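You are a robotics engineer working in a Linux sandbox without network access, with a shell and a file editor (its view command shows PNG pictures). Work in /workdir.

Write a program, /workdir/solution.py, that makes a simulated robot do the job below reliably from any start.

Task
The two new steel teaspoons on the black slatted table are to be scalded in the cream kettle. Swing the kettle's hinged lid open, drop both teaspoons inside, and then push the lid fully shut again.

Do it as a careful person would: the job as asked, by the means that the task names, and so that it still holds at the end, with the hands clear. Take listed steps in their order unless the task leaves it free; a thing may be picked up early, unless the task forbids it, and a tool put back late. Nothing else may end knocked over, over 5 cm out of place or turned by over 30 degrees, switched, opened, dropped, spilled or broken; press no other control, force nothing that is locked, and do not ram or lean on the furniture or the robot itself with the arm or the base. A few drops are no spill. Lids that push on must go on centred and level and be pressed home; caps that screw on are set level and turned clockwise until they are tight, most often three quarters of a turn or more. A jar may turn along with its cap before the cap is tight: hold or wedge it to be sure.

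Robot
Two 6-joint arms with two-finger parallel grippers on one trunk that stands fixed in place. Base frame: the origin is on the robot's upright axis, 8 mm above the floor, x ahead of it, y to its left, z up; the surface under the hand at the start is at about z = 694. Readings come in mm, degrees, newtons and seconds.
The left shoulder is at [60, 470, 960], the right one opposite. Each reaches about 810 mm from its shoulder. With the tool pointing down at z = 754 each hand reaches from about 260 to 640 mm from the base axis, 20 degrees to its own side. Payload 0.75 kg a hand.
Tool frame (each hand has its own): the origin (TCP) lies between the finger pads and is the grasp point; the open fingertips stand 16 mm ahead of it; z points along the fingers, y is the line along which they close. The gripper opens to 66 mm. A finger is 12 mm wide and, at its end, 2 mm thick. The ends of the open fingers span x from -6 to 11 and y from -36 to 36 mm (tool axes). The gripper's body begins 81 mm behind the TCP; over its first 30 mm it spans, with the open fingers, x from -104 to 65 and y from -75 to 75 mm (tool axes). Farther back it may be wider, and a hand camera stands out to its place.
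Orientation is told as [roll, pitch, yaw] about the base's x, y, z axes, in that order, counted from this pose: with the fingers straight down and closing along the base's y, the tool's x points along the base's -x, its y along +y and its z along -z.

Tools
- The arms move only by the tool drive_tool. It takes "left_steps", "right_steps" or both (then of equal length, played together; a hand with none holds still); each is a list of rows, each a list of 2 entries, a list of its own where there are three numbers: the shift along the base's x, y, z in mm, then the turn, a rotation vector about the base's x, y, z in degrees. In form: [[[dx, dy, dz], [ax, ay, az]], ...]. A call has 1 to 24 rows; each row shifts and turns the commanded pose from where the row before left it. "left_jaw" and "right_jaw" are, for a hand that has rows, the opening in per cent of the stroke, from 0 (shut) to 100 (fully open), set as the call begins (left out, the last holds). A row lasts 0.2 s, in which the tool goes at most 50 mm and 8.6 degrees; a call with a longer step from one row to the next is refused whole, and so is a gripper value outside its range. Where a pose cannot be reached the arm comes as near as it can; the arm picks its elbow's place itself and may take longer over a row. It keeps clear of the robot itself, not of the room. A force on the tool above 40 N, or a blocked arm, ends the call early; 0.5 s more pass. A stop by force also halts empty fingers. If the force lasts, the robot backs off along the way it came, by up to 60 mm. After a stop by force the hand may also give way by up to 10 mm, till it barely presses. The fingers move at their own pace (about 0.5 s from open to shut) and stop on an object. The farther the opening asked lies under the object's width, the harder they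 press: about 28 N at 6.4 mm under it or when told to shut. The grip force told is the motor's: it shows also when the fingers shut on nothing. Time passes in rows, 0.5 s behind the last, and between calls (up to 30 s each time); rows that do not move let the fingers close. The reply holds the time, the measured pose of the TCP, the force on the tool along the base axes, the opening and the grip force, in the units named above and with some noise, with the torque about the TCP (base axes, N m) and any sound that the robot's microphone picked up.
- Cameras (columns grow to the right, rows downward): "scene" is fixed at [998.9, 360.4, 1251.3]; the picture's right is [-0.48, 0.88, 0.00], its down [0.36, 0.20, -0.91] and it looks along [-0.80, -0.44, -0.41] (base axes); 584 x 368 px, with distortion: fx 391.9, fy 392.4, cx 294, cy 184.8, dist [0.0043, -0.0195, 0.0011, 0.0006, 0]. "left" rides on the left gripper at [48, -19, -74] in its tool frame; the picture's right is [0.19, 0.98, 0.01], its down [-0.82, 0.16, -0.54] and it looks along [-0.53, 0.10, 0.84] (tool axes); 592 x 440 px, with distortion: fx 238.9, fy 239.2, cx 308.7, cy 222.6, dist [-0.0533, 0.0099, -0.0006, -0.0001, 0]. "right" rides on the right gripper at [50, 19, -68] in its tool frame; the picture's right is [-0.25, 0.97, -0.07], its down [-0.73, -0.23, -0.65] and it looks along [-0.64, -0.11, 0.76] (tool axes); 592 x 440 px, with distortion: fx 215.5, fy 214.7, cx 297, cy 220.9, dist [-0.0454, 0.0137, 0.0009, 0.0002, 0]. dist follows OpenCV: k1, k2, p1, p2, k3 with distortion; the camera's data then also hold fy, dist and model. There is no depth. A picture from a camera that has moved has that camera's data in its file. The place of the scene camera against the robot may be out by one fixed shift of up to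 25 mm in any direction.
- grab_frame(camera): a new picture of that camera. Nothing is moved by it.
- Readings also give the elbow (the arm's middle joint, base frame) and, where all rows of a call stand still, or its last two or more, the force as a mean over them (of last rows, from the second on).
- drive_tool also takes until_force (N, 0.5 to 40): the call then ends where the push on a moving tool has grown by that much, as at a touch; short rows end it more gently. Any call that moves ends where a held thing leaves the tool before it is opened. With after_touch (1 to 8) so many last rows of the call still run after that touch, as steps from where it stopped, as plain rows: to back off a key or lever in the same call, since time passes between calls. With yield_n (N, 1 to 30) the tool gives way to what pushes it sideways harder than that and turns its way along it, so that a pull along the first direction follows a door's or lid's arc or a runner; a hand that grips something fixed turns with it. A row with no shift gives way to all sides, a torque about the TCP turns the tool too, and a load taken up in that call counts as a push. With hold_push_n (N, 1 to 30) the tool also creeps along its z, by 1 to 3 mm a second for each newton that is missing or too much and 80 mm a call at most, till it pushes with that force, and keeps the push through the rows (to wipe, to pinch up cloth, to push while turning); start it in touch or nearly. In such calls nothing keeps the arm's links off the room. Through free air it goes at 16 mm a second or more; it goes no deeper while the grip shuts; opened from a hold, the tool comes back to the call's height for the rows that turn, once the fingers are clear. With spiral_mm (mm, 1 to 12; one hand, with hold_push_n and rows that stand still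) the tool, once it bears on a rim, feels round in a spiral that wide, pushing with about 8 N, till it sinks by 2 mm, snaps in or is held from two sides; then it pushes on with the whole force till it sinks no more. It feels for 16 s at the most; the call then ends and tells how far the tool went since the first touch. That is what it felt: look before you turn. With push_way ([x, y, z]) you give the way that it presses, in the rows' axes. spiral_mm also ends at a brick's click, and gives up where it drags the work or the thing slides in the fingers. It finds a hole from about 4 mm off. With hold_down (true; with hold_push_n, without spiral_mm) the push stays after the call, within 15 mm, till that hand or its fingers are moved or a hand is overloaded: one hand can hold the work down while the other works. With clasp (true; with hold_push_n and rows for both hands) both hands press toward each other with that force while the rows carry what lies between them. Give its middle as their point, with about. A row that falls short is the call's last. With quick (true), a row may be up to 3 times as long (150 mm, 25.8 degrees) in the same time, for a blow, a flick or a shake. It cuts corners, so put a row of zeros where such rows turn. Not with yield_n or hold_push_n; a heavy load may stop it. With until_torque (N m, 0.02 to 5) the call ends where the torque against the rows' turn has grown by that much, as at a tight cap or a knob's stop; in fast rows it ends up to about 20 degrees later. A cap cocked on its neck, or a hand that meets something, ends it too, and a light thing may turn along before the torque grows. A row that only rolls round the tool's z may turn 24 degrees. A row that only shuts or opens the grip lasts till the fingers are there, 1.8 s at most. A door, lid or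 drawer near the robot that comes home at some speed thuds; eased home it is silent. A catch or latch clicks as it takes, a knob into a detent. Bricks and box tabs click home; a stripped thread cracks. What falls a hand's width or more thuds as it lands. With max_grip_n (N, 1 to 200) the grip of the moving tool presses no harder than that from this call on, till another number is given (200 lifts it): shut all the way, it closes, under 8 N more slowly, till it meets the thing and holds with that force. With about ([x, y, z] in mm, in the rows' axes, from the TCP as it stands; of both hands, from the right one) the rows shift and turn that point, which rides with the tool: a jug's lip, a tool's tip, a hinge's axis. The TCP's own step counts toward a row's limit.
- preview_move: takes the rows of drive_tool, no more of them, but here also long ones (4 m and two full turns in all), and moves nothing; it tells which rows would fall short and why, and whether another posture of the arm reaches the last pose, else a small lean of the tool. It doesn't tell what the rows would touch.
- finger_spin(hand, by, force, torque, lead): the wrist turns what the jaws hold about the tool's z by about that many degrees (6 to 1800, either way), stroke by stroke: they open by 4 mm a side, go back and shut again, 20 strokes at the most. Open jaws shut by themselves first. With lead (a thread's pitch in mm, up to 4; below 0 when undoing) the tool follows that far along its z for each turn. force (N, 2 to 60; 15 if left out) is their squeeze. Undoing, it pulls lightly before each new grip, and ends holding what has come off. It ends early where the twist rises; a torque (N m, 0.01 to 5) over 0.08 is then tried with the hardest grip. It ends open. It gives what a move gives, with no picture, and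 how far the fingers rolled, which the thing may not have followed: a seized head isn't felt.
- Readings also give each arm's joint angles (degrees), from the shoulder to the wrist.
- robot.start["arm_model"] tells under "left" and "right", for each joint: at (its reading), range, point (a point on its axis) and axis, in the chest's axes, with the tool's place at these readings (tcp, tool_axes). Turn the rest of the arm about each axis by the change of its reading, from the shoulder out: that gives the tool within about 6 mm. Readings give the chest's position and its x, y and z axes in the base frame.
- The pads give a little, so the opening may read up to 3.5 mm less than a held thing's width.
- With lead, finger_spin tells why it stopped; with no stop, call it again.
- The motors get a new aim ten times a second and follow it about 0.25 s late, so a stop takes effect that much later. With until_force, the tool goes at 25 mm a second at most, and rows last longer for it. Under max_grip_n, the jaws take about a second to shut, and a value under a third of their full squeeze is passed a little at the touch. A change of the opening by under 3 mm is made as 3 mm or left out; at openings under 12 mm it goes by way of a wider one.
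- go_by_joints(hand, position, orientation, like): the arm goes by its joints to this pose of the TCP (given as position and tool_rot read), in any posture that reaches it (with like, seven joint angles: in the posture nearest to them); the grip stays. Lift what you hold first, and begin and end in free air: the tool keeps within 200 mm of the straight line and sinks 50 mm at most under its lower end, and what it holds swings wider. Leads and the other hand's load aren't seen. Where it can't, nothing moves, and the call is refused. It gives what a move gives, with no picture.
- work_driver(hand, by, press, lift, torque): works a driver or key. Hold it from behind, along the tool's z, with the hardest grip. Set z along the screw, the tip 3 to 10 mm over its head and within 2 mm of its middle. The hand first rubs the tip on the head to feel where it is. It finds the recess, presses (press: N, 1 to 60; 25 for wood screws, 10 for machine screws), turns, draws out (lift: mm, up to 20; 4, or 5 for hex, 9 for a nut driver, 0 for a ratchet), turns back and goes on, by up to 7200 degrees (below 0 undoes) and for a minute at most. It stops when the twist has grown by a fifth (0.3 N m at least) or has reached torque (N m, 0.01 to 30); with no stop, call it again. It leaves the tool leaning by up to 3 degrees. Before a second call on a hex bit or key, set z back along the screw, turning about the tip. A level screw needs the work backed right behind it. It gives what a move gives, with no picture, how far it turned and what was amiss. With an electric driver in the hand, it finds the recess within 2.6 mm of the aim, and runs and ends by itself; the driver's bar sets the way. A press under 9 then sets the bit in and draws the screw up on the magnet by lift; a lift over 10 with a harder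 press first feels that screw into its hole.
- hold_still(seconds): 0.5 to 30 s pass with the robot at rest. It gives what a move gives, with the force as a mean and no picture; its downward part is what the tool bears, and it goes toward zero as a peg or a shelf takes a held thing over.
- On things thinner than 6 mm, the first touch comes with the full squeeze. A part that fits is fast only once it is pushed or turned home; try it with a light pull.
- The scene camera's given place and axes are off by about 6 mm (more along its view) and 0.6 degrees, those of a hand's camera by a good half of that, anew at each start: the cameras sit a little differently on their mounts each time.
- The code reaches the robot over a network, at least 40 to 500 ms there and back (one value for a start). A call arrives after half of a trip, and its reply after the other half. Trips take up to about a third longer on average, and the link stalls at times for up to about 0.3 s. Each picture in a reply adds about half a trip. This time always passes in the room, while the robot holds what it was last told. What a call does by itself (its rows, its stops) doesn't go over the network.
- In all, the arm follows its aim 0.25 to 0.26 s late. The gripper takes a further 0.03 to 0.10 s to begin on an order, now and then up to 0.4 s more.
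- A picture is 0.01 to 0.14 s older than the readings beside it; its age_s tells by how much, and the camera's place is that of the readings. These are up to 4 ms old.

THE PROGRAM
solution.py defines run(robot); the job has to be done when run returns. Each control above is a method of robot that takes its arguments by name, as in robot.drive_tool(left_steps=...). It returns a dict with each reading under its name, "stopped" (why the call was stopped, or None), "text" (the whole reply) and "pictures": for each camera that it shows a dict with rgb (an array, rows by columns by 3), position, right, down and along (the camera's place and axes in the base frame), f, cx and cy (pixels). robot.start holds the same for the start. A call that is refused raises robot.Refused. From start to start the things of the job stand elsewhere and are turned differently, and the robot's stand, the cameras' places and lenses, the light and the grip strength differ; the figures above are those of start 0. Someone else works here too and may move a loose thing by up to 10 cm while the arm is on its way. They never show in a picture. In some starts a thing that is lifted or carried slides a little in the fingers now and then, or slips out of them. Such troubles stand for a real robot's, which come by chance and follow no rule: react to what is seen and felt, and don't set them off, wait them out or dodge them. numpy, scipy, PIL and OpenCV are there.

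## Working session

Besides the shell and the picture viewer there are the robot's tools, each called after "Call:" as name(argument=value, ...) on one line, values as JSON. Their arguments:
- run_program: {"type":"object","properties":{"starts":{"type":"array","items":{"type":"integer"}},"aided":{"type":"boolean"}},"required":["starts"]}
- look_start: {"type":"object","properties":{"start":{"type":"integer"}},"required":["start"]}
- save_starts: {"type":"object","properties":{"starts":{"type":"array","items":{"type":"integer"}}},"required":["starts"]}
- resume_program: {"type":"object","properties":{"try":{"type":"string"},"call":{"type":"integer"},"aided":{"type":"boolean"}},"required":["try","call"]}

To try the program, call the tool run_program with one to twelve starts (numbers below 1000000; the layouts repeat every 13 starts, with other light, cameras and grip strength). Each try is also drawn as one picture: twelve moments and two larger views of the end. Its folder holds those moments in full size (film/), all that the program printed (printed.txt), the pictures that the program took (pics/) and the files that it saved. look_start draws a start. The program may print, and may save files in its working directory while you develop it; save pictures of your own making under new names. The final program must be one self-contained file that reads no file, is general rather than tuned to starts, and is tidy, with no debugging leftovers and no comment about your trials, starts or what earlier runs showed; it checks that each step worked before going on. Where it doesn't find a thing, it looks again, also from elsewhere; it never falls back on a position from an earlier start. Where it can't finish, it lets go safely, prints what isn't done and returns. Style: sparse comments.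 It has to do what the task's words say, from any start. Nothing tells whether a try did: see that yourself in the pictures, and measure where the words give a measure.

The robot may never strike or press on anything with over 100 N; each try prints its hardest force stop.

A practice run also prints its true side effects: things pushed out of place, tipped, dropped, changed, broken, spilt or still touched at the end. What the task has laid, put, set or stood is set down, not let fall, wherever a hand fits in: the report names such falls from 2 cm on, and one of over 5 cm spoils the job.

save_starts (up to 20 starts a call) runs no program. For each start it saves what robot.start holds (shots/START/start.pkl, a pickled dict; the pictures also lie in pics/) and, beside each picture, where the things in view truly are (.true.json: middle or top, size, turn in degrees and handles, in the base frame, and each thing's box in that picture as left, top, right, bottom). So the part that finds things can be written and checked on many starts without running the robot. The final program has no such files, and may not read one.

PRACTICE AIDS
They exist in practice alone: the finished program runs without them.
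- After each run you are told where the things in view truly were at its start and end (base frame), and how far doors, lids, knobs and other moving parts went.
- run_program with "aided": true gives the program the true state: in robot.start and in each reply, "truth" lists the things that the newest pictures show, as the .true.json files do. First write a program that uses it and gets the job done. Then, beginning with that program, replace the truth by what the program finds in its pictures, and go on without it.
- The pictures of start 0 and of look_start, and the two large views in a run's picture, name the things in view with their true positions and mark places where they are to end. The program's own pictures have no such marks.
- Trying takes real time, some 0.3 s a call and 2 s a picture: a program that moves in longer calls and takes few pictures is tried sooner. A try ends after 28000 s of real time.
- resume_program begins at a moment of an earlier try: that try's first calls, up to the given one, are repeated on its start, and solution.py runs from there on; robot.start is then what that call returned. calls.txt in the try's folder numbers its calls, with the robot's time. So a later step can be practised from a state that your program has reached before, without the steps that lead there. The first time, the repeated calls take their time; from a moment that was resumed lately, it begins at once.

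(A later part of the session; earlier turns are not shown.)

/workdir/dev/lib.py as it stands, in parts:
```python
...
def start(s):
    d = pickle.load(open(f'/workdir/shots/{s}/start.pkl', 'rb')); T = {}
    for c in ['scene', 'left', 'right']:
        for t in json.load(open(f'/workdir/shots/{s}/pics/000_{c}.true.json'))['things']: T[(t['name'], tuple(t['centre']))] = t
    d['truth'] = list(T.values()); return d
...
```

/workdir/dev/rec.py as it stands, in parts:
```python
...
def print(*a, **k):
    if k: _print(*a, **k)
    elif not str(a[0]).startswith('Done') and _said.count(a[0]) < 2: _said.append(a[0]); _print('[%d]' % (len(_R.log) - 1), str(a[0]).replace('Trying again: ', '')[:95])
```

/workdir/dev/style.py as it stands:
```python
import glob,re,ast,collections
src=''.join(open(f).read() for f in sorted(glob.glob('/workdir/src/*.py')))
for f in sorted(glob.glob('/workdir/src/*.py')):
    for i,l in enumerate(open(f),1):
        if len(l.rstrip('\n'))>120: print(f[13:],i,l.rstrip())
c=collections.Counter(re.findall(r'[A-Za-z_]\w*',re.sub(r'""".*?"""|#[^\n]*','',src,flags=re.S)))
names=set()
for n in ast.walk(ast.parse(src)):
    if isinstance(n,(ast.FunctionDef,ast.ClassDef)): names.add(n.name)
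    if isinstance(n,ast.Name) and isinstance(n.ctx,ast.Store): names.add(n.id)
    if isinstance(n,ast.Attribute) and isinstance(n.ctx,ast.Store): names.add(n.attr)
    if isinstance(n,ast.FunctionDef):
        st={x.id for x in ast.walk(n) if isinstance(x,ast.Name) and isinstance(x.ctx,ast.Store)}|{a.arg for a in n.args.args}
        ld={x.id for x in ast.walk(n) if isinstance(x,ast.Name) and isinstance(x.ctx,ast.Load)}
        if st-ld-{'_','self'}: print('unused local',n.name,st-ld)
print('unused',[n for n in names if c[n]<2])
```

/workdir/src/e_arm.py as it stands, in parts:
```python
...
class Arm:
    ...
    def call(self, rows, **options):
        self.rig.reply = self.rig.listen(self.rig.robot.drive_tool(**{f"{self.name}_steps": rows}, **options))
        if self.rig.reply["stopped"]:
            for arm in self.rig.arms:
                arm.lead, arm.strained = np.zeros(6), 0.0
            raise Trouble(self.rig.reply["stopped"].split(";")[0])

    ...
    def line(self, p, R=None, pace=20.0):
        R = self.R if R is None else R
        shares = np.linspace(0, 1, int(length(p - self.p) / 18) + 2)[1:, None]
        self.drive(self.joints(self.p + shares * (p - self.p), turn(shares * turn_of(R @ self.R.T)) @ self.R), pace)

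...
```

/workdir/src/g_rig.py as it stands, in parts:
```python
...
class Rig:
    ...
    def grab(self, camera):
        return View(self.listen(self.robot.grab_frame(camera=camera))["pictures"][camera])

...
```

```bash
cd /workdir && rm -rf dev/src_v9 && cp -r src dev/src_v9 && cat src/*.py > solution.py && python -m py_compile solution.py && grep -c -i "truth\|pickle\|imwrite" solution.py; cd dev && python style.py
```

```text
0
unused ['run']
```

Call:
run_program(starts=[300,301,302,303,304,305,306,307,308,309,310,311], aided=false)

```text
start 300: the program ran to its end; ended at 670 s after 273 calls; force stops 0; side effects: none; picture: runs/044_start300/film.png
truly, at the start (base frame, mm): kettle lid middle [367.0, -168.0, 909.0], turned to -0.0 degrees (shut 0.0, open 82.0); teaspoon middle [359.0, 71.0, 717.0], turned -68.0 degrees; kettle middle [391.0, -154.0, 808.0], turned 32.0 degrees; teaspoon middle [365.0, 280.0, 717.0], turned -1.0 degrees
truly, at the end (base frame, mm): kettle lid middle [347.0, -215.0, 909.0], turned to -0.0 degrees (shut 0.0, open 82.0); kettle middle [372.0, -202.0, 808.0], turned 29.0 degrees; paper cup middle [494.0, -580.0, 766.0], turned -51.0 degrees
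truly, parts that move: kettle lid turns from 0 (shut) to 82 (open) degrees: -0 at the start, -0 to 81.9 on the way, -0 at the end; kettle switch turns from 0 (shut) to 14 (open) degrees: -0 at the start, -0 to -0 on the way, 0 at the end
Done: check the cameras.
Done: find the kettle.
Done: find the teaspoons.
Trying again: the kettle has moved
Done: open the lid.
Done: drop both teaspoons in.
Done: push the lid shut.
Done: leave things in their places.

start 301: the program ran to its end; ended at 671 s after 245 calls; force stops 1, the hardest at 40 N; side effects: none; picture: runs/044_start301/film.png
truly, at the start (base frame, mm): kettle lid middle [501.0, -285.0, 910.0], turned to -0.0 degrees (shut 0.0, open 82.0); teaspoon middle [417.0, -25.0, 719.0], turned 49.0 degrees; kettle middle [509.0, -258.0, 809.0], turned 75.0 degrees; teaspoon middle [414.0, 162.0, 719.0], turned -50.0 degrees
truly, at the end (base frame, mm): kettle lid middle [473.0, -247.0, 910.0], turned to -0.0 degrees (shut 0.0, open 82.0); teaspoon middle [486.0, -248.0, 776.0], turned 27.0 degrees; kettle middle [481.0, -220.0, 809.0], turned 75.0 degrees; paper cup middle [408.0, -734.0, 768.0], turned -71.0 degrees
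truly, parts that move: kettle lid turns from 0 (shut) to 82 (open) degrees: -0 at the start, -0 to 82 on the way, -0 at the end; kettle switch turns from 0 (shut) to 14 (open) degrees: -0 at the start, -0 to -0 on the way, 0 at the end
Done: check the cameras.
Done: find the kettle.
Done: find the teaspoons.
Done: open the lid.
Trying again: stopped in row 13 (right hand): the force on the tool passed its limit at 40 N (the readings are from after the stop)
Done: drop both teaspoons in.
Done: push the lid shut.
Done: leave things in their places.

start 302: the program ran to its end; ended at 500 s after 201 calls; force stops 0; side effects: none; picture: runs/044_start302/film.png
truly, at the start (base frame, mm): kettle lid middle [485.0, -35.0, 907.0], turned to -0.0 degrees (shut 0.0, open 82.0); teaspoon middle [382.0, 188.0, 716.0], turned -56.0 degrees; kettle middle [478.0, -62.0, 807.0], turned -104.0 degrees; teaspoon middle [306.0, 234.0, 716.0], turned -86.0 degrees; kettle switch middle [378.0, -62.0, 731.0], turned to -0.0 degrees (shut 0.0, open 14.0)
truly, at the end (base frame, mm): kettle lid middle [484.0, -35.0, 907.0], turned to -0.0 degrees (shut 0.0, open 82.0); teaspoon middle [487.0, -40.0, 767.0], turned 102.0 degrees; kettle middle [476.0, -62.0, 807.0], turned -104.0 degrees; teaspoon middle [502.0, -24.0, 731.0], turned 116.0 degrees
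truly, parts that move: kettle lid turns from 0 (shut) to 82 (open) degrees: -0 at the start, -0 to 82 on the way, -0 at the end; kettle switch turns from 0 (shut) to 14 (open) degrees: -0 at the start, -0 to -0 on the way, 0 at the end
Done: check the cameras.
Done: find the kettle.
Done: find the teaspoons.
Done: open the lid.
Done: drop both teaspoons in.
Done: push the lid shut.
Done: leave things in their places.

start 303: the program ran to its end; ended at 663 s after 247 calls; force stops 0; side effects: none; picture: runs/044_start303/film.png
truly, at the start (base frame, mm): kettle lid middle [496.0, -257.0, 899.0], turned to -0.0 degrees (shut 0.0, open 82.0); teaspoon middle [365.0, 91.0, 708.0], turned -18.0 degrees; kettle middle [493.0, -229.0, 799.0], turned 97.0 degrees; teaspoon middle [452.0, 241.0, 708.0], turned 119.0 degrees
truly, at the end (base frame, mm): kettle lid middle [433.0, -231.0, 899.0], turned to -0.0 degrees (shut 0.0, open 82.0); kettle middle [431.0, -203.0, 799.0], turned 95.0 degrees; teaspoon middle [432.0, -218.0, 725.0], turned 0.0 degrees; paper cup middle [391.0, -663.0, 757.0], turned -108.0 degrees
truly, parts that move: kettle lid turns from 0 (shut) to 82 (open) degrees: -0 at the start, -0 to 82 on the way, -0 at the end; kettle switch turns from 0 (shut) to 14 (open) degrees: -0 at the start, -0 to -0 on the way, 0 at the end
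Done: check the cameras.
Done: find the kettle.
Done: find the teaspoons.
Trying again: the kettle has moved
Done: open the lid.
Done: drop both teaspoons in.
Done: push the lid shut.
Done: leave things in their places.

start 304: the program ran to its end; ended at 497 s after 191 calls; force stops 0; side effects: none; picture: runs/044_start304/film.png
truly, at the start (base frame, mm): kettle lid middle [488.0, -12.0, 907.0], turned to -0.0 degrees (shut 0.0, open 82.0); teaspoon middle [318.0, 114.0, 715.0], turned -79.0 degrees; kettle middle [488.0, -40.0, 806.0], turned -90.0 degrees; teaspoon middle [382.0, 246.0, 715.0], turned -74.0 degrees; paper cup middle [488.0, -570.0, 764.0], turned -87.0 degrees
truly, at the end (base frame, mm): kettle lid middle [426.0, -17.0, 907.0], turned to -0.0 degrees (shut 0.0, open 82.0); teaspoon middle [415.0, -37.0, 784.0], turned 62.0 degrees; kettle middle [426.0, -45.0, 806.0], turned -91.0 degrees; teaspoon middle [416.0, -32.0, 783.0], turned 61.0 degrees; paper cup middle [488.0, -570.0, 764.0], turned -87.0 degrees
truly, parts that move: kettle lid turns from 0 (shut) to 82 (open) degrees: -0 at the start, -0 to 82 on the way, -0 at the end; kettle switch turns from 0 (shut) to 14 (open) degrees: -0 at the start, -0 to -0 on the way, 0 at the end
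Done: check the cameras.
Done: find the kettle.
Done: find the teaspoons.
Trying again: the kettle has moved
Done: open the lid.
Done: drop both teaspoons in.
Done: push the lid shut.
Done: leave things in their places.

start 305: the program ran to its end; ended at 787 s after 317 calls; force stops 0; side effects: none; picture: runs/044_start305/film.png
truly, at the start (base frame, mm): kettle lid middle [437.0, -203.0, 898.0], turned to -0.0 degrees (shut 0.0, open 82.0); teaspoon middle [435.0, -49.0, 706.0], turned -26.0 degrees; kettle middle [465.0, -210.0, 797.0], turned -14.0 degrees; teaspoon middle [437.0, 118.0, 706.0], turned -42.0 degrees; kettle switch middle [465.0, -310.0, 721.0], turned to -0.0 degrees (shut 0.0, open 14.0)
truly, at the end (base frame, mm): kettle lid middle [373.0, -240.0, 898.0], turned to -0.0 degrees (shut 0.0, open 82.0); kettle middle [400.0, -249.0, 797.0], turned -16.0 degrees; paper cup middle [446.0, -738.0, 755.0], turned -118.0 degrees; kettle switch middle [396.0, -348.0, 721.0], turned to 0.0 degrees (shut 0.0, open 14.0)
truly, parts that move: kettle lid turns from 0 (shut) to 82 (open) degrees: -0 at the start, -0 to 82 on the way, -0 at the end; kettle switch turns from 0 (shut) to 14 (open) degrees: -0 at the start, -0 to -0 on the way, 0 at the end
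Done: check the cameras.
Done: find the kettle.
Done: find the teaspoons.
Done: open the lid.
Trying again: the kettle or its lid is not as it was
Trying again: stopped in row 7 (left hand): the held thing left the tool
Trying again: stopped in row 5 (left hand): the held thing left the tool
Done: drop both teaspoons in.
Done: push the lid shut.
Done: leave things in their places.

start 306: the program ran to its end; ended at 534 s after 225 calls; force stops 0; side effects: none; picture: runs/044_start306/film.png
truly, at the start (base frame, mm): kettle lid middle [401.0, -64.0, 894.0], turned to -0.0 degrees (shut 0.0, open 82.0); teaspoon middle [297.0, 100.0, 702.0], turned -11.0 degrees; kettle middle [375.0, -54.0, 793.0], turned 160.0 degrees; teaspoon middle [419.0, 200.0, 702.0], turned -106.0 degrees; kettle switch middle [385.0, 45.0, 717.0], turned to -0.0 degrees (shut 0.0, open 14.0)
truly, at the end (base frame, mm): kettle lid middle [402.0, -70.0, 894.0], turned to -0.0 degrees (shut 0.0, open 82.0); teaspoon middle [431.0, -35.0, 778.0], turned 46.0 degrees; kettle middle [376.0, -61.0, 793.0], turned 162.0 degrees; paper cup middle [379.0, -671.0, 752.0], turned -67.0 degrees
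truly, parts that move: kettle lid turns from 0 (shut) to 82 (open) degrees: -0 at the start, -0 to 82 on the way, -0 at the end; kettle switch turns from 0 (shut) to 14 (open) degrees: -0 at the start, -0 to -0 on the way, 0 at the end
Done: check the cameras.
Done: find the kettle.
Done: find the teaspoons.
Done: open the lid.
Trying again: the kettle or its lid is not as it was
Done: drop both teaspoons in.
Done: push the lid shut.
Done: leave things in their places.

start 307: the program ran to its end; ended at 612 s after 229 calls; force stops 0; side effects: none; picture: runs/044_start307/film.png
truly, at the start (base frame, mm): kettle lid middle [544.0, -94.0, 892.0], turned to -0.0 degrees (shut 0.0, open 82.0); teaspoon middle [391.0, 62.0, 700.0], turned -35.0 degrees; kettle middle [530.0, -118.0, 791.0], turned -118.0 degrees; teaspoon middle [431.0, 274.0, 700.0], turned 73.0 degrees; paper cup middle [490.0, -551.0, 750.0], turned -88.0 degrees; kettle switch middle [434.0, -94.0, 715.0], turned to -0.0 degrees (shut 0.0, open 14.0)
truly, at the end (base frame, mm): kettle lid middle [539.0, -94.0, 892.0], turned to -0.0 degrees (shut 0.0, open 82.0); kettle middle [527.0, -119.0, 791.0], turned -115.0 degrees; paper cup middle [490.0, -551.0, 750.0], turned -88.0 degrees
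truly, parts that move: kettle lid turns from 0 (shut) to 82 (open) degrees: -0 at the start, -0 to 82 on the way, -0 at the end; kettle switch turns from 0 (shut) to 14 (open) degrees: -0 at the start, -0 to -0 on the way, 0 at the end
Done: check the cameras.
Done: find the kettle.
Done: find the teaspoons.
Done: open the lid.
Done: drop both teaspoons in.
Done: push the lid shut.
Done: leave things in their places.

start 308: the program ran to its end; ended at 607 s after 252 calls; force stops 0; side effects: none; picture: runs/044_start308/film.png
truly, at the start (base frame, mm): kettle lid middle [354.0, -170.0, 904.0], turned to -0.0 degrees (shut 0.0, open 82.0); teaspoon middle [399.0, 3.0, 712.0], turned 18.0 degrees; kettle middle [380.0, -179.0, 803.0], turned -18.0 degrees; teaspoon middle [376.0, 108.0, 712.0], turned -37.0 degrees; kettle switch middle [374.0, -278.0, 727.0], turned to -0.0 degrees (shut 0.0, open 14.0)
truly, at the end (base frame, mm): kettle lid middle [396.0, -252.0, 904.0], turned to -0.0 degrees (shut 0.0, open 82.0); kettle middle [422.0, -262.0, 803.0], turned -19.0 degrees; paper cup middle [408.0, -679.0, 761.0], turned -45.0 degrees; kettle switch middle [414.0, -361.0, 727.0], turned to 0.0 degrees (shut 0.0, open 14.0)
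truly, parts that move: kettle lid turns from 0 (shut) to 82 (open) degrees: -0 at the start, -0 to 82 on the way, -0 at the end; kettle switch turns from 0 (shut) to 14 (open) degrees: -0 at the start, -0 to -0 on the way, 0 at the end
Done: check the cameras.
Done: find the kettle.
Done: find the teaspoons.
Trying again: the kettle has moved
Done: open the lid.
Done: drop both teaspoons in.
Done: push the lid shut.
Done: leave things in their places.

start 309: the program ran to its end; ended at 612 s after 241 calls; force stops 0; side effects: none; picture: runs/044_start309/film.png
truly, at the start (base frame, mm): kettle lid middle [450.0, -201.0, 902.0], turned to -0.0 degrees (shut 0.0, open 82.0); teaspoon middle [370.0, 98.0, 710.0], turned 104.0 degrees; kettle middle [454.0, -174.0, 801.0], turned 82.0 degrees; teaspoon middle [421.0, 276.0, 710.0], turned -101.0 degrees; kettle switch middle [553.0, -163.0, 725.0], turned to -0.0 degrees (shut 0.0, open 14.0)
truly, at the end (base frame, mm): kettle lid middle [479.0, -270.0, 902.0], turned to -0.0 degrees (shut 0.0, open 82.0); kettle middle [484.0, -242.0, 801.0], turned 82.0 degrees; teaspoon middle [485.0, -279.0, 725.0], turned 15.0 degrees; paper cup middle [471.0, -645.0, 759.0], turned -94.0 degrees
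truly, parts that move: kettle lid turns from 0 (shut) to 82 (open) degrees: -0 at the start, -0 to 82 on the way, -0 at the end; kettle switch turns from 0 (shut) to 14 (open) degrees: -0 at the start, -0 to -0 on the way, 0 at the end
Done: check the cameras.
Done: find the kettle.
Done: find the teaspoons.
Trying again: the kettle has moved
Done: open the lid.
Done: drop both teaspoons in.
Done: push the lid shut.
Done: leave things in their places.

start 310: the program ran to its end; ended at 611 s after 245 calls; force stops 0; side effects: none; picture: runs/044_start310/film.png
truly, at the start (base frame, mm): kettle lid middle [418.0, -245.0, 897.0], turned to -0.0 degrees (shut 0.0, open 82.0); teaspoon middle [388.0, 4.0, 706.0], turned 156.0 degrees; kettle middle [390.0, -247.0, 796.0], turned -176.0 degrees; teaspoon middle [508.0, 23.0, 706.0], turned -98.0 degrees; kettle switch middle [360.0, -152.0, 720.0], turned to -0.0 degrees (shut 0.0, open 14.0)
truly, at the end (base frame, mm): kettle lid middle [411.0, -243.0, 897.0], turned to -0.0 degrees (shut 0.0, open 82.0); teaspoon middle [400.0, -245.0, 720.0], turned -86.0 degrees; kettle middle [383.0, -246.0, 796.0], turned -174.0 degrees; paper cup middle [465.0, -685.0, 755.0], turned -73.0 degrees
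truly, parts that move: kettle lid turns from 0 (shut) to 82 (open) degrees: -0 at the start, -0 to 82 on the way, -0 at the end; kettle switch turns from 0 (shut) to 14 (open) degrees: -0 at the start, -0 to -0 on the way, 0 at the end
Done: check the cameras.
Done: find the kettle.
Done: find the teaspoons.
Done: open the lid.
Trying again: stopped in row 5 (left hand): the held thing left the tool
Done: drop both teaspoons in.
Done: push the lid shut.
Done: leave things in their places.

start 311: the program ran to its end; ended at 464 s after 189 calls; force stops 0; side effects: none; picture: runs/044_start311/film.png
truly, at the start (base frame, mm): kettle lid middle [409.0, -189.0, 901.0], turned to -0.0 degrees (shut 0.0, open 82.0); teaspoon middle [392.0, 54.0, 710.0], turned -32.0 degrees; kettle middle [409.0, -217.0, 801.0], turned -89.0 degrees; teaspoon middle [353.0, 176.0, 710.0], turned 26.0 degrees; kettle switch middle [313.0, -242.0, 725.0], turned to -0.0 degrees (shut 0.0, open 14.0)
truly, at the end (base frame, mm): kettle lid middle [481.0, -126.0, 901.0], turned to -0.0 degrees (shut 0.0, open 82.0); teaspoon middle [476.0, -130.0, 728.0], turned 167.0 degrees; kettle middle [485.0, -154.0, 801.0], turned -81.0 degrees; teaspoon middle [480.0, -116.0, 724.0], turned -21.0 degrees; paper cup middle [375.0, -591.0, 759.0], turned -105.0 degrees
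truly, parts that move: kettle lid turns from 0 (shut) to 82 (open) degrees: -0 at the start, -0 to 82 on the way, -0 at the end; kettle switch turns from 0 (shut) to 14 (open) degrees: -0 at the start, -0 to -0 on the way, 0 at the end
Done: check the cameras.
Done: find the kettle.
Done: find the teaspoons.
Trying again: the kettle has moved
Done: open the lid.
Done: drop both teaspoons in.
Done: push the lid shut.
Done: leave things in their places.
```

View /workdir/runs/044_start301/film.png

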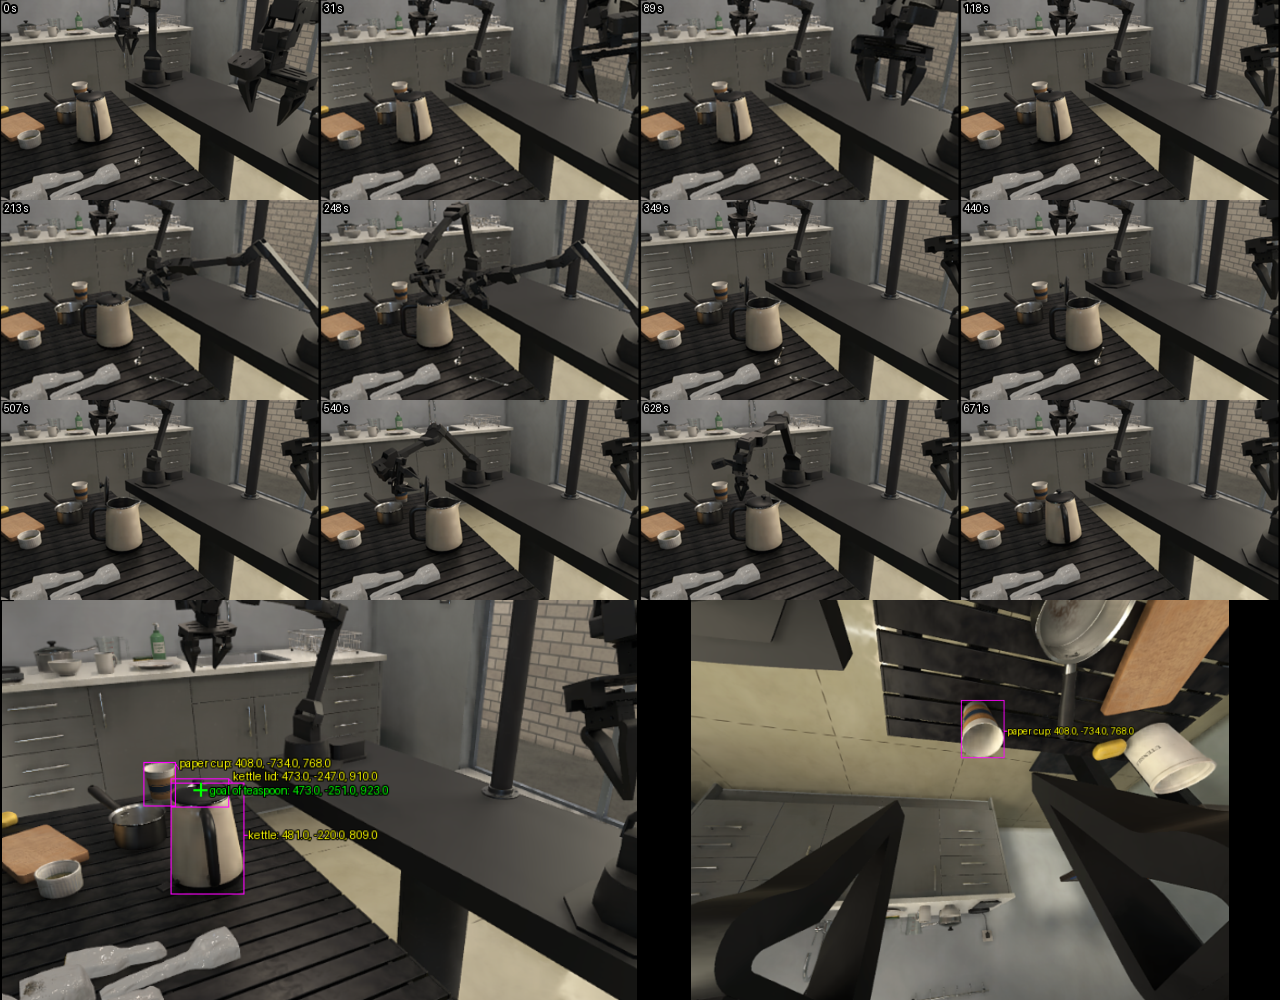

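```bash
cd /workdir/runs/044_start301 && grep -n -v "grab_frame$\|drive_tool$" calls.txt; sed -n 125,200p calls.txt | tr '\n' ';' | sed 's/drive_tool/D/g;s/grab_frame/G/g'; echo; ls pics | grep png | tr '\n' ' ' | sed 's/.png//g'
```

```text
125 340.1 s D;126 346.9 s D;127 348.8 s D;128 349.2 s G;129 355.3 s D;130 355.6 s G;131 365.5 s D;132 367.5 s D;133 372.6 s D;134 373.0 s G;135 376.6 s D;136 377.9 s D;137 379.3 s D;138 380.6 s D;139 382.4 s D;140 385.3 s D;141 388.3 s D;142 395.4 s D;143 397.9 s D;144 398.2 s G;145 402.0 s D;146 403.2 s D;147 405.9 s D;148 407.2 s D;149 409.0 s D;150 410.9 s D;151 417.5 s D;152 422.0 s D;153 422.3 s G;154 428.7 s D;155 429.0 s G;156 439.8 s D;157 440.2 s G;158 446.5 s D;159 448.4 s D;160 448.7 s G;161 455.3 s D;162 455.6 s G;163 459.2 s D;164 460.7 s D;165 462.1 s D;166 464.0 s D;167 467.0 s D;168 470.1 s D;169 477.1 s D;170 480.2 s D;171 480.5 s G;172 484.4 s D;173 485.6 s D;174 486.9 s D;175 488.1 s D;176 489.4 s D;177 492.1 s D;178 494.0 s D;179 496.1 s D;180 502.8 s D;181 506.6 s D;182 507.0 s G;183 513.4 s D;184 513.7 s G;185 527.5 s D;186 532.0 s D;187 533.8 s D;188 534.2 s G;189 536.6 s G;190 539.3 s D;191 539.6 s G;192 541.9 s G;193 544.2 s D;194 545.5 s D;195 546.7 s D;196 548.6 s D;197 550.2 s D;198 553.3 s D;199 556.5 s D;200 559.2 s D;
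000_left 000_right 000_scene 001_left 002_right 003_scene 007_scene 009_left 012_left 014_left 017_left 022_right 025_right 027_right 030_right 034_scene 037_right 043_left 049_right 051_scene 052_scene 056_left 060_scene 062_right 067_scene 068_right 070_scene 071_right 079_scene 082_right 089_scene 090_left 092_scene 093_left 103_scene 104_right 106_scene 107_right 141_scene 144_right 147_scene 149_right 154_scene 156_right 161_left 172_scene 182_scene 184_right 186_scene 189_left 191_left 201_scene 213_scene 215_right 220_scene 221_right 223_scene 224_right 252_scene 255_right 257_scene 259_right 262_scene 263_right 265_scene 266_right 274_scene 277_right 
```

```bash
cd /workdir/dev && cat > t87.py <<'E'
import sys,glob,cv2,numpy as np,os
run=sys.argv[1]; x0,y0,x1,y1=map(int,sys.argv[2].split(',')); cols=int(sys.argv[3]); sc=float(sys.argv[4]) if len(sys.argv)>4 else 1
ims=[]
for f in sorted(glob.glob(f'/workdir/runs/{run}/pics/*_scene.png'))[2:]:
    im=cv2.resize(cv2.imread(f)[y0:y1,x0:x1],None,fx=sc,fy=sc,interpolation=cv2.INTER_CUBIC); im=(255*(im/255.)**.7).astype(np.uint8)
    cv2.line(im,(im.shape[1]//2,0),(im.shape[1]//2,999),(0,0,255),1)
    cv2.putText(im,os.path.basename(f)[:3],(2,14),0,.5,(0,255,255),1); ims.append(im)
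while len(ims)%cols: ims.append(0*ims[0])
cv2.imwrite('m1.png',np.vstack([np.hstack(ims[i:i+cols]) for i in range(0,len(ims),cols)]))
E
python t87.py 044_start301 110,130,310,300 7; cd ../runs/044_start301;  sed -n 76,131p calls.txt | tr '\n' ';' | sed 's/drive_tool/D/g;s/grab_frame/G/g'
```

```text
76 220.7 s D;77 221.9 s D;78 223.2 s D;79 224.4 s D;80 226.1 s D;81 229.9 s D;82 231.8 s D;83 232.1 s G;84 233.3 s G;85 235.2 s D;86 235.6 s G;87 236.7 s G;88 238.7 s D;89 239.9 s D;90 241.8 s D;91 243.5 s D;92 245.2 s D;93 246.8 s D;94 248.5 s D;95 250.1 s D;96 251.8 s D;97 253.4 s D;98 255.1 s D;99 256.7 s D;100 258.4 s D;101 260.1 s D;102 261.9 s D;103 263.6 s D;104 265.2 s D;105 267.5 s D;106 269.6 s D;107 276.5 s D;108 281.5 s D;109 283.2 s D;110 286.0 s D;111 288.9 s D;112 291.2 s D;113 293.1 s D;114 294.7 s D;115 301.2 s D;116 302.3 s D;117 302.6 s G;118 308.8 s D;119 311.5 s D;120 311.9 s G;121 322.4 s D;122 322.7 s G;123 328.9 s D;124 329.2 s G;125 340.1 s D;126 346.9 s D;127 348.8 s D;128 349.2 s G;129 355.3 s D;130 355.6 s G;131 365.5 s D;
```

View /workdir/dev/m1.png

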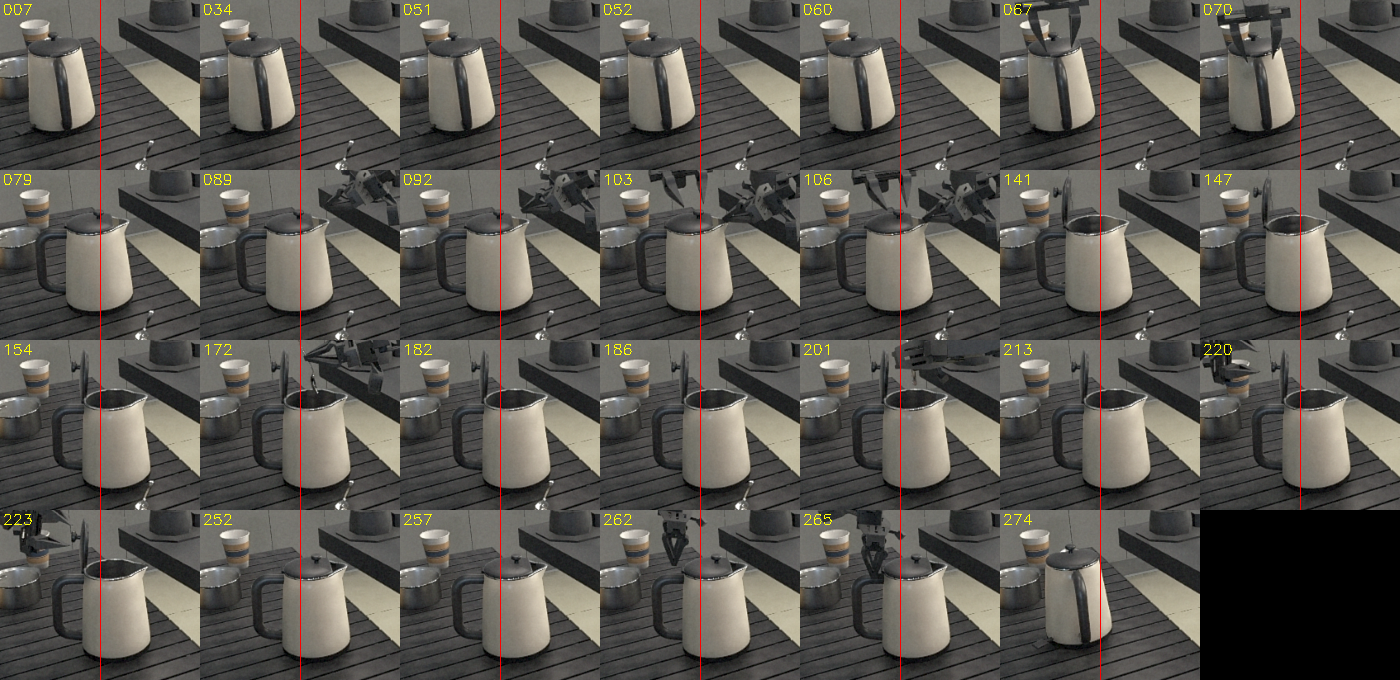

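```bash
cd /workdir && cat > solution.py <<'E'
def run(robot):
    import cv2
    print(robot.start["text"][:1500])
    for c in ("scene", "right"):
        r = robot.grab_frame(camera=c)
        cv2.imwrite(f"probe_{c}.png", r["pictures"][c]["rgb"][:, :, ::-1])
        print([(t["name"], t["centre"], t.get("tilt")) for t in r.get("truth", [])])
E
```

```text
(no output)
```

Call:
resume_program(try="044_start301", call=123, aided=true)

```text
start 301: the program ran to its end; ended at 330 s after 2 calls; force stops 0; side effects: kettle was pushed out of place; picture: runs/045_start301/film.png
truly, at the start (base frame, mm): kettle lid middle [501.0, -285.0, 910.0], turned to -0.0 degrees (shut 0.0, open 82.0); teaspoon middle [417.0, -25.0, 719.0], turned 49.0 degrees; kettle middle [509.0, -258.0, 809.0], turned 75.0 degrees; teaspoon middle [414.0, 162.0, 719.0], turned -50.0 degrees
truly, at the end (base frame, mm): kettle lid middle [494.0, -218.0, 968.0], turned to 81.9 degrees (shut 0.0, open 82.0); teaspoon middle [417.0, -25.0, 719.0], turned 49.0 degrees; kettle middle [474.0, -209.0, 809.0], turned -26.0 degrees; teaspoon middle [414.0, 162.0, 719.0], turned -50.0 degrees; kettle switch middle [453.0, -306.0, 733.0], turned to 0.0 degrees (shut 0.0, open 14.0)
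truly, parts that move: kettle lid turns from 0 (shut) to 82 (open) degrees: -0 at the start, -0 to 82 on the way, 81.9 at the end; kettle switch turns from 0 (shut) to 14 (open) degrees: -0 at the start, -0 to -0 on the way, 0 at the end
time_s: 328.9
left_position: [328.3, 542.5, 1151.8]
left_tool_rot: [0.5, -20.4, 75.9]
left_wrist_force: [12.8, 0.3, 8.0]
left_wrist_torque: [0.11, -0.28, -0.1]
left_gripper_width: 0.0
left_finger_force: 25.4
left_joint angles: [-1.0, -18.2, 0.0, 93.7, -20.0, 98.9, 70.7]
left_elbow: [23.0, 468.9, 1264.1]
right_position: [368.0, -130.8, 1070.0]
right_tool_rot: [-30.0, -12.1, 39.8]
right_wrist_force: [-9.0, -17.0, -8.2]
right_wrist_torque: [0.07, 0.13, -0.03]
right_gripper_width: 66.0
right_finger_force: 0.0
right_joint angles: [61.2, 17.8, 0.0, 69.9, -32.2, 92.7, 23.2]
right_elbow: [132.0, -339.9, 1227.0]
right joints allow a turn about the tool's z of: [150.0, -190.0]
chest position: [-0.1, -0.3, 959.9]
chest axes: [[1.0, 0.0, 0.0], [0.0, 1.0, 0.0], [0.0, 0.0, 1.0]]
[('kettle lid', [494.0, -218.0, 968.0], None), ('teaspoon', [417.0, -25.0, 719.0], 0), ('kettle', [474.0, -209.0, 809.0], 0), ('teaspoon', [414.0, 162.0, 719.0], 2)]
[('kettle lid', [494.0, -218.0, 968.0], None), ('teaspoon', [417.0, -25.0, 719.0], 0), ('kettle', [474.0, -209.0, 809.0], 0), ('teaspoon', [414.0, 162.0, 719.0], 2), ('kettle switch', [453.0, -306.0, 733.0], None)]
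```

Call:
resume_program(try="044_start301", call=125, aided=true)

```text
start 301: the program ran to its end; ended at 341 s after 2 calls; force stops 1, the hardest at 40 N; side effects: kettle was pushed out of place; kettle is still touched; picture: runs/046_start301/film.png
truly, at the start (base frame, mm): kettle lid middle [501.0, -285.0, 910.0], turned to -0.0 degrees (shut 0.0, open 82.0); teaspoon middle [417.0, -25.0, 719.0], turned 49.0 degrees; kettle middle [509.0, -258.0, 809.0], turned 75.0 degrees; teaspoon middle [414.0, 162.0, 719.0], turned -50.0 degrees
truly, at the end (base frame, mm): kettle lid middle [474.0, -168.0, 968.0], turned to 81.8 degrees (shut 0.0, open 82.0); teaspoon middle [417.0, -25.0, 719.0], turned 49.0 degrees; kettle middle [454.0, -160.0, 809.0], turned -23.0 degrees; teaspoon middle [414.0, 162.0, 719.0], turned -50.0 degrees; sauce ladle middle [650.0, 9.0, 718.0], turned 178.0 degrees; sauce ladle sleeve middle [653.0, 9.0, 718.0]; flat brush sleeve middle [725.0, -64.0, 719.0]
truly, parts that move: kettle lid turns from 0 (shut) to 82 (open) degrees: -0 at the start, -0 to 81.9 on the way, 81.8 at the end
time_s: 340.1
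left_position: [328.2, 542.6, 1151.9]
left_tool_rot: [0.5, -20.4, 75.9]
left_wrist_force: [-0.3, 0.7, -0.8]
left_wrist_torque: [-0.02, -0.17, -0.05]
left_gripper_width: 0.0
left_finger_force: 25.4
left_joint angles: [-1.1, -18.3, 0.0, 93.7, -20.0, 98.9, 70.7]
left_elbow: [23.0, 468.9, 1264.1]
right_position: [366.2, -55.1, 828.6]
right_tool_rot: [-6.3, -8.3, 38.4]
right_wrist_force: [-4.8, -7.2, -0.6]
right_wrist_torque: [0.25, -0.25, 0.06]
right_gripper_width: 66.0
right_finger_force: 0.0
right_joint angles: [56.9, 37.1, 0.0, 80.3, -10.3, 57.2, 24.1]
right_elbow: [185.0, -277.9, 1163.0]
right joints allow a turn about the tool's z of: [150.0, -200.0]
chest position: [-0.1, -0.3, 959.9]
chest axes: [[1.0, 0.0, 0.0], [0.0, 1.0, 0.0], [0.0, 0.0, 1.0]]
stops so far: 1, the hardest at 40 N
stopped in row 13 (right hand): the force on the tool passed its limit at 40 N (the readings are from after the stop); the commanded pose is now the measured one
[('kettle lid', [474.0, -168.0, 968.0], None), ('teaspoon', [417.0, -25.0, 719.0], 0), ('kettle', [454.0, -160.0, 809.0], 0), ('teaspoon', [414.0, 162.0, 719.0], 2), ('sauce ladle sleeve', [653.0, 9.0, 718.0], None), ('flat brush sleeve', [725.0, -64.0, 719.0], None)]
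[('kettle lid', [474.0, -168.0, 968.0], None), ('teaspoon', [417.0, -25.0, 719.0], 0), ('kettle', [454.0, -160.0, 809.0], 0), ('teaspoon', [414.0, 162.0, 719.0], 2), ('sauce ladle', [650.0, 9.0, 718.0], 13), ('sauce ladle sleeve', [653.0, 9.0, 718.0], None), ('flat brush sleeve', [725.0, -64.0, 719.0], None)]
```

```bash
cd /workdir && cat src/*.py > solution.py; python -c "
import cv2,numpy as np
a=cv2.imread('runs/046_start301/probe_scene.png');b=cv2.imread('runs/046_start301/probe_right.png')
a=cv2.resize(a,(int(584*440/368),440));cv2.imwrite('dev/m1.png',(255*(np.hstack([a,b])/255.)**.7).astype(np.uint8))"
```

```text
(no output)
```

View /workdir/dev/m1.png

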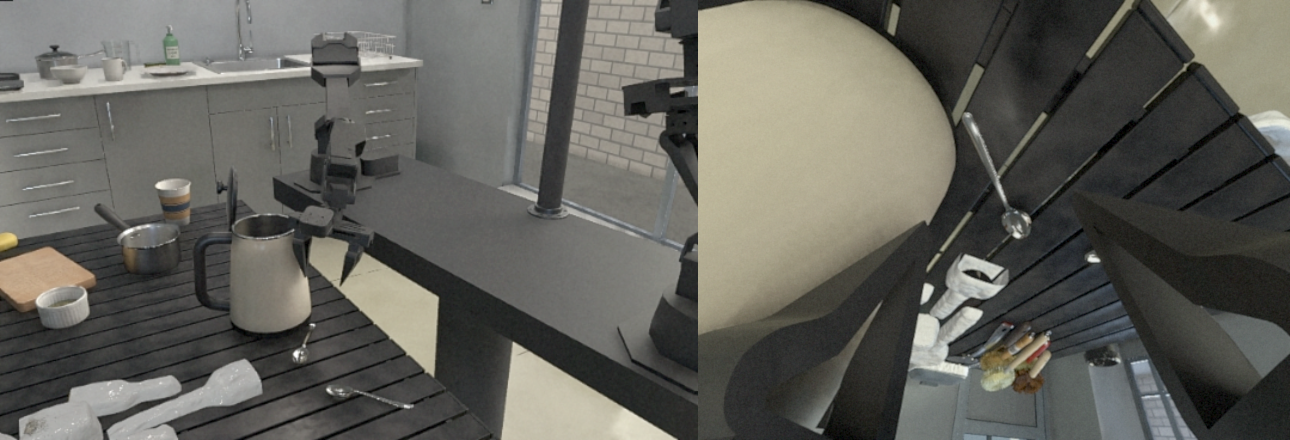

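```bash
cd /workdir/dev && python t87.py 044_start306 0,0,584,368 5 0.5; cp m1.png m2.png;  python t87.py 044_start305 0,0,584,368 6 0.42
```

```text
(no output)
```

View /workdir/dev/m2.png

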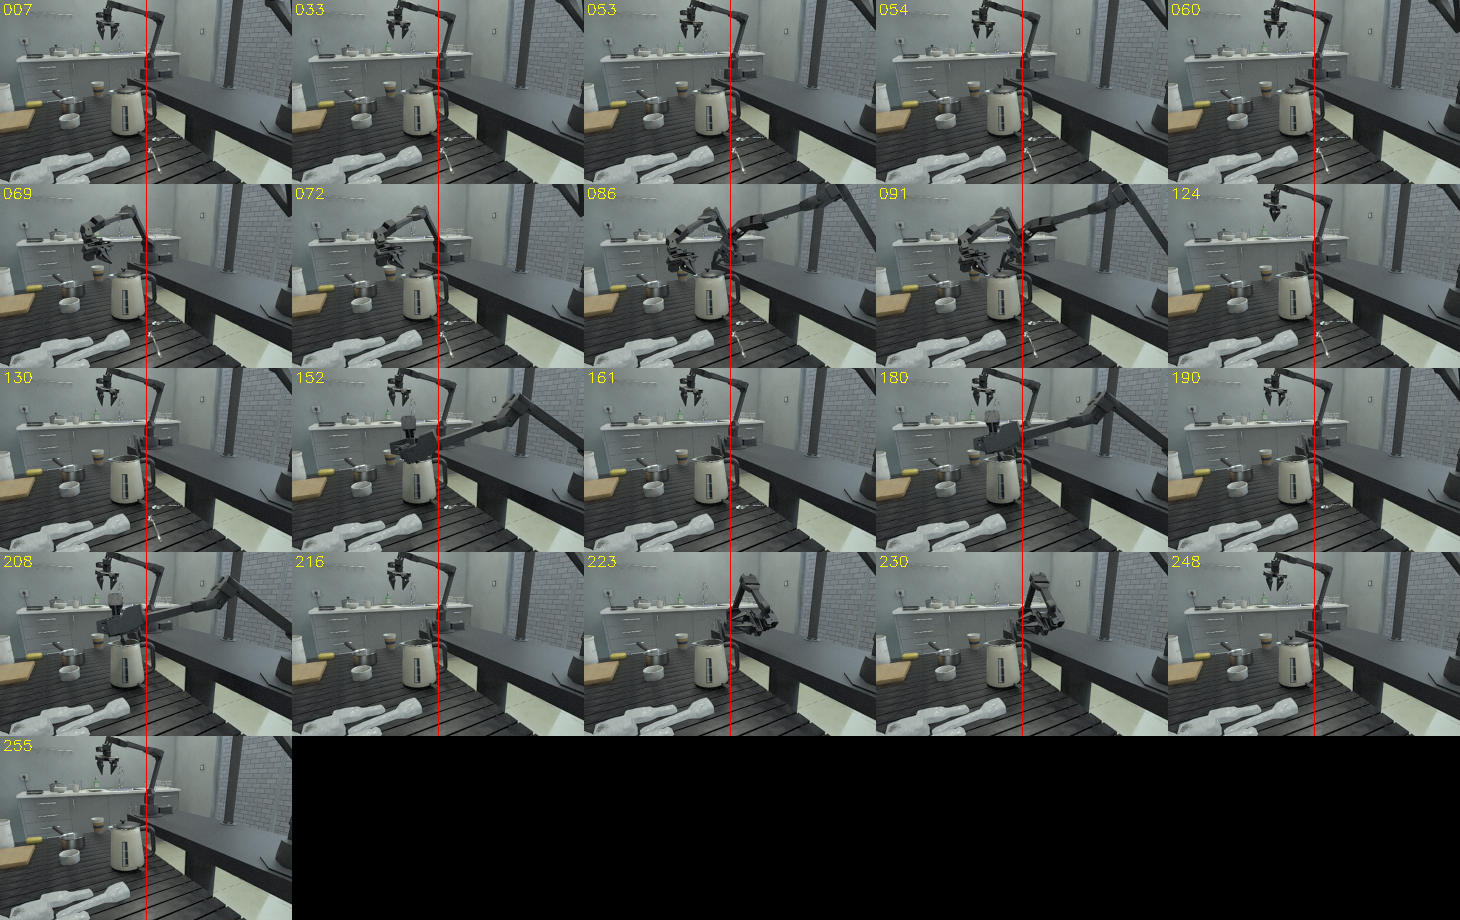

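```bash
cd /workdir && cmp solution.py runs/044_start300/solution.py && echo same
```

```text
same
```

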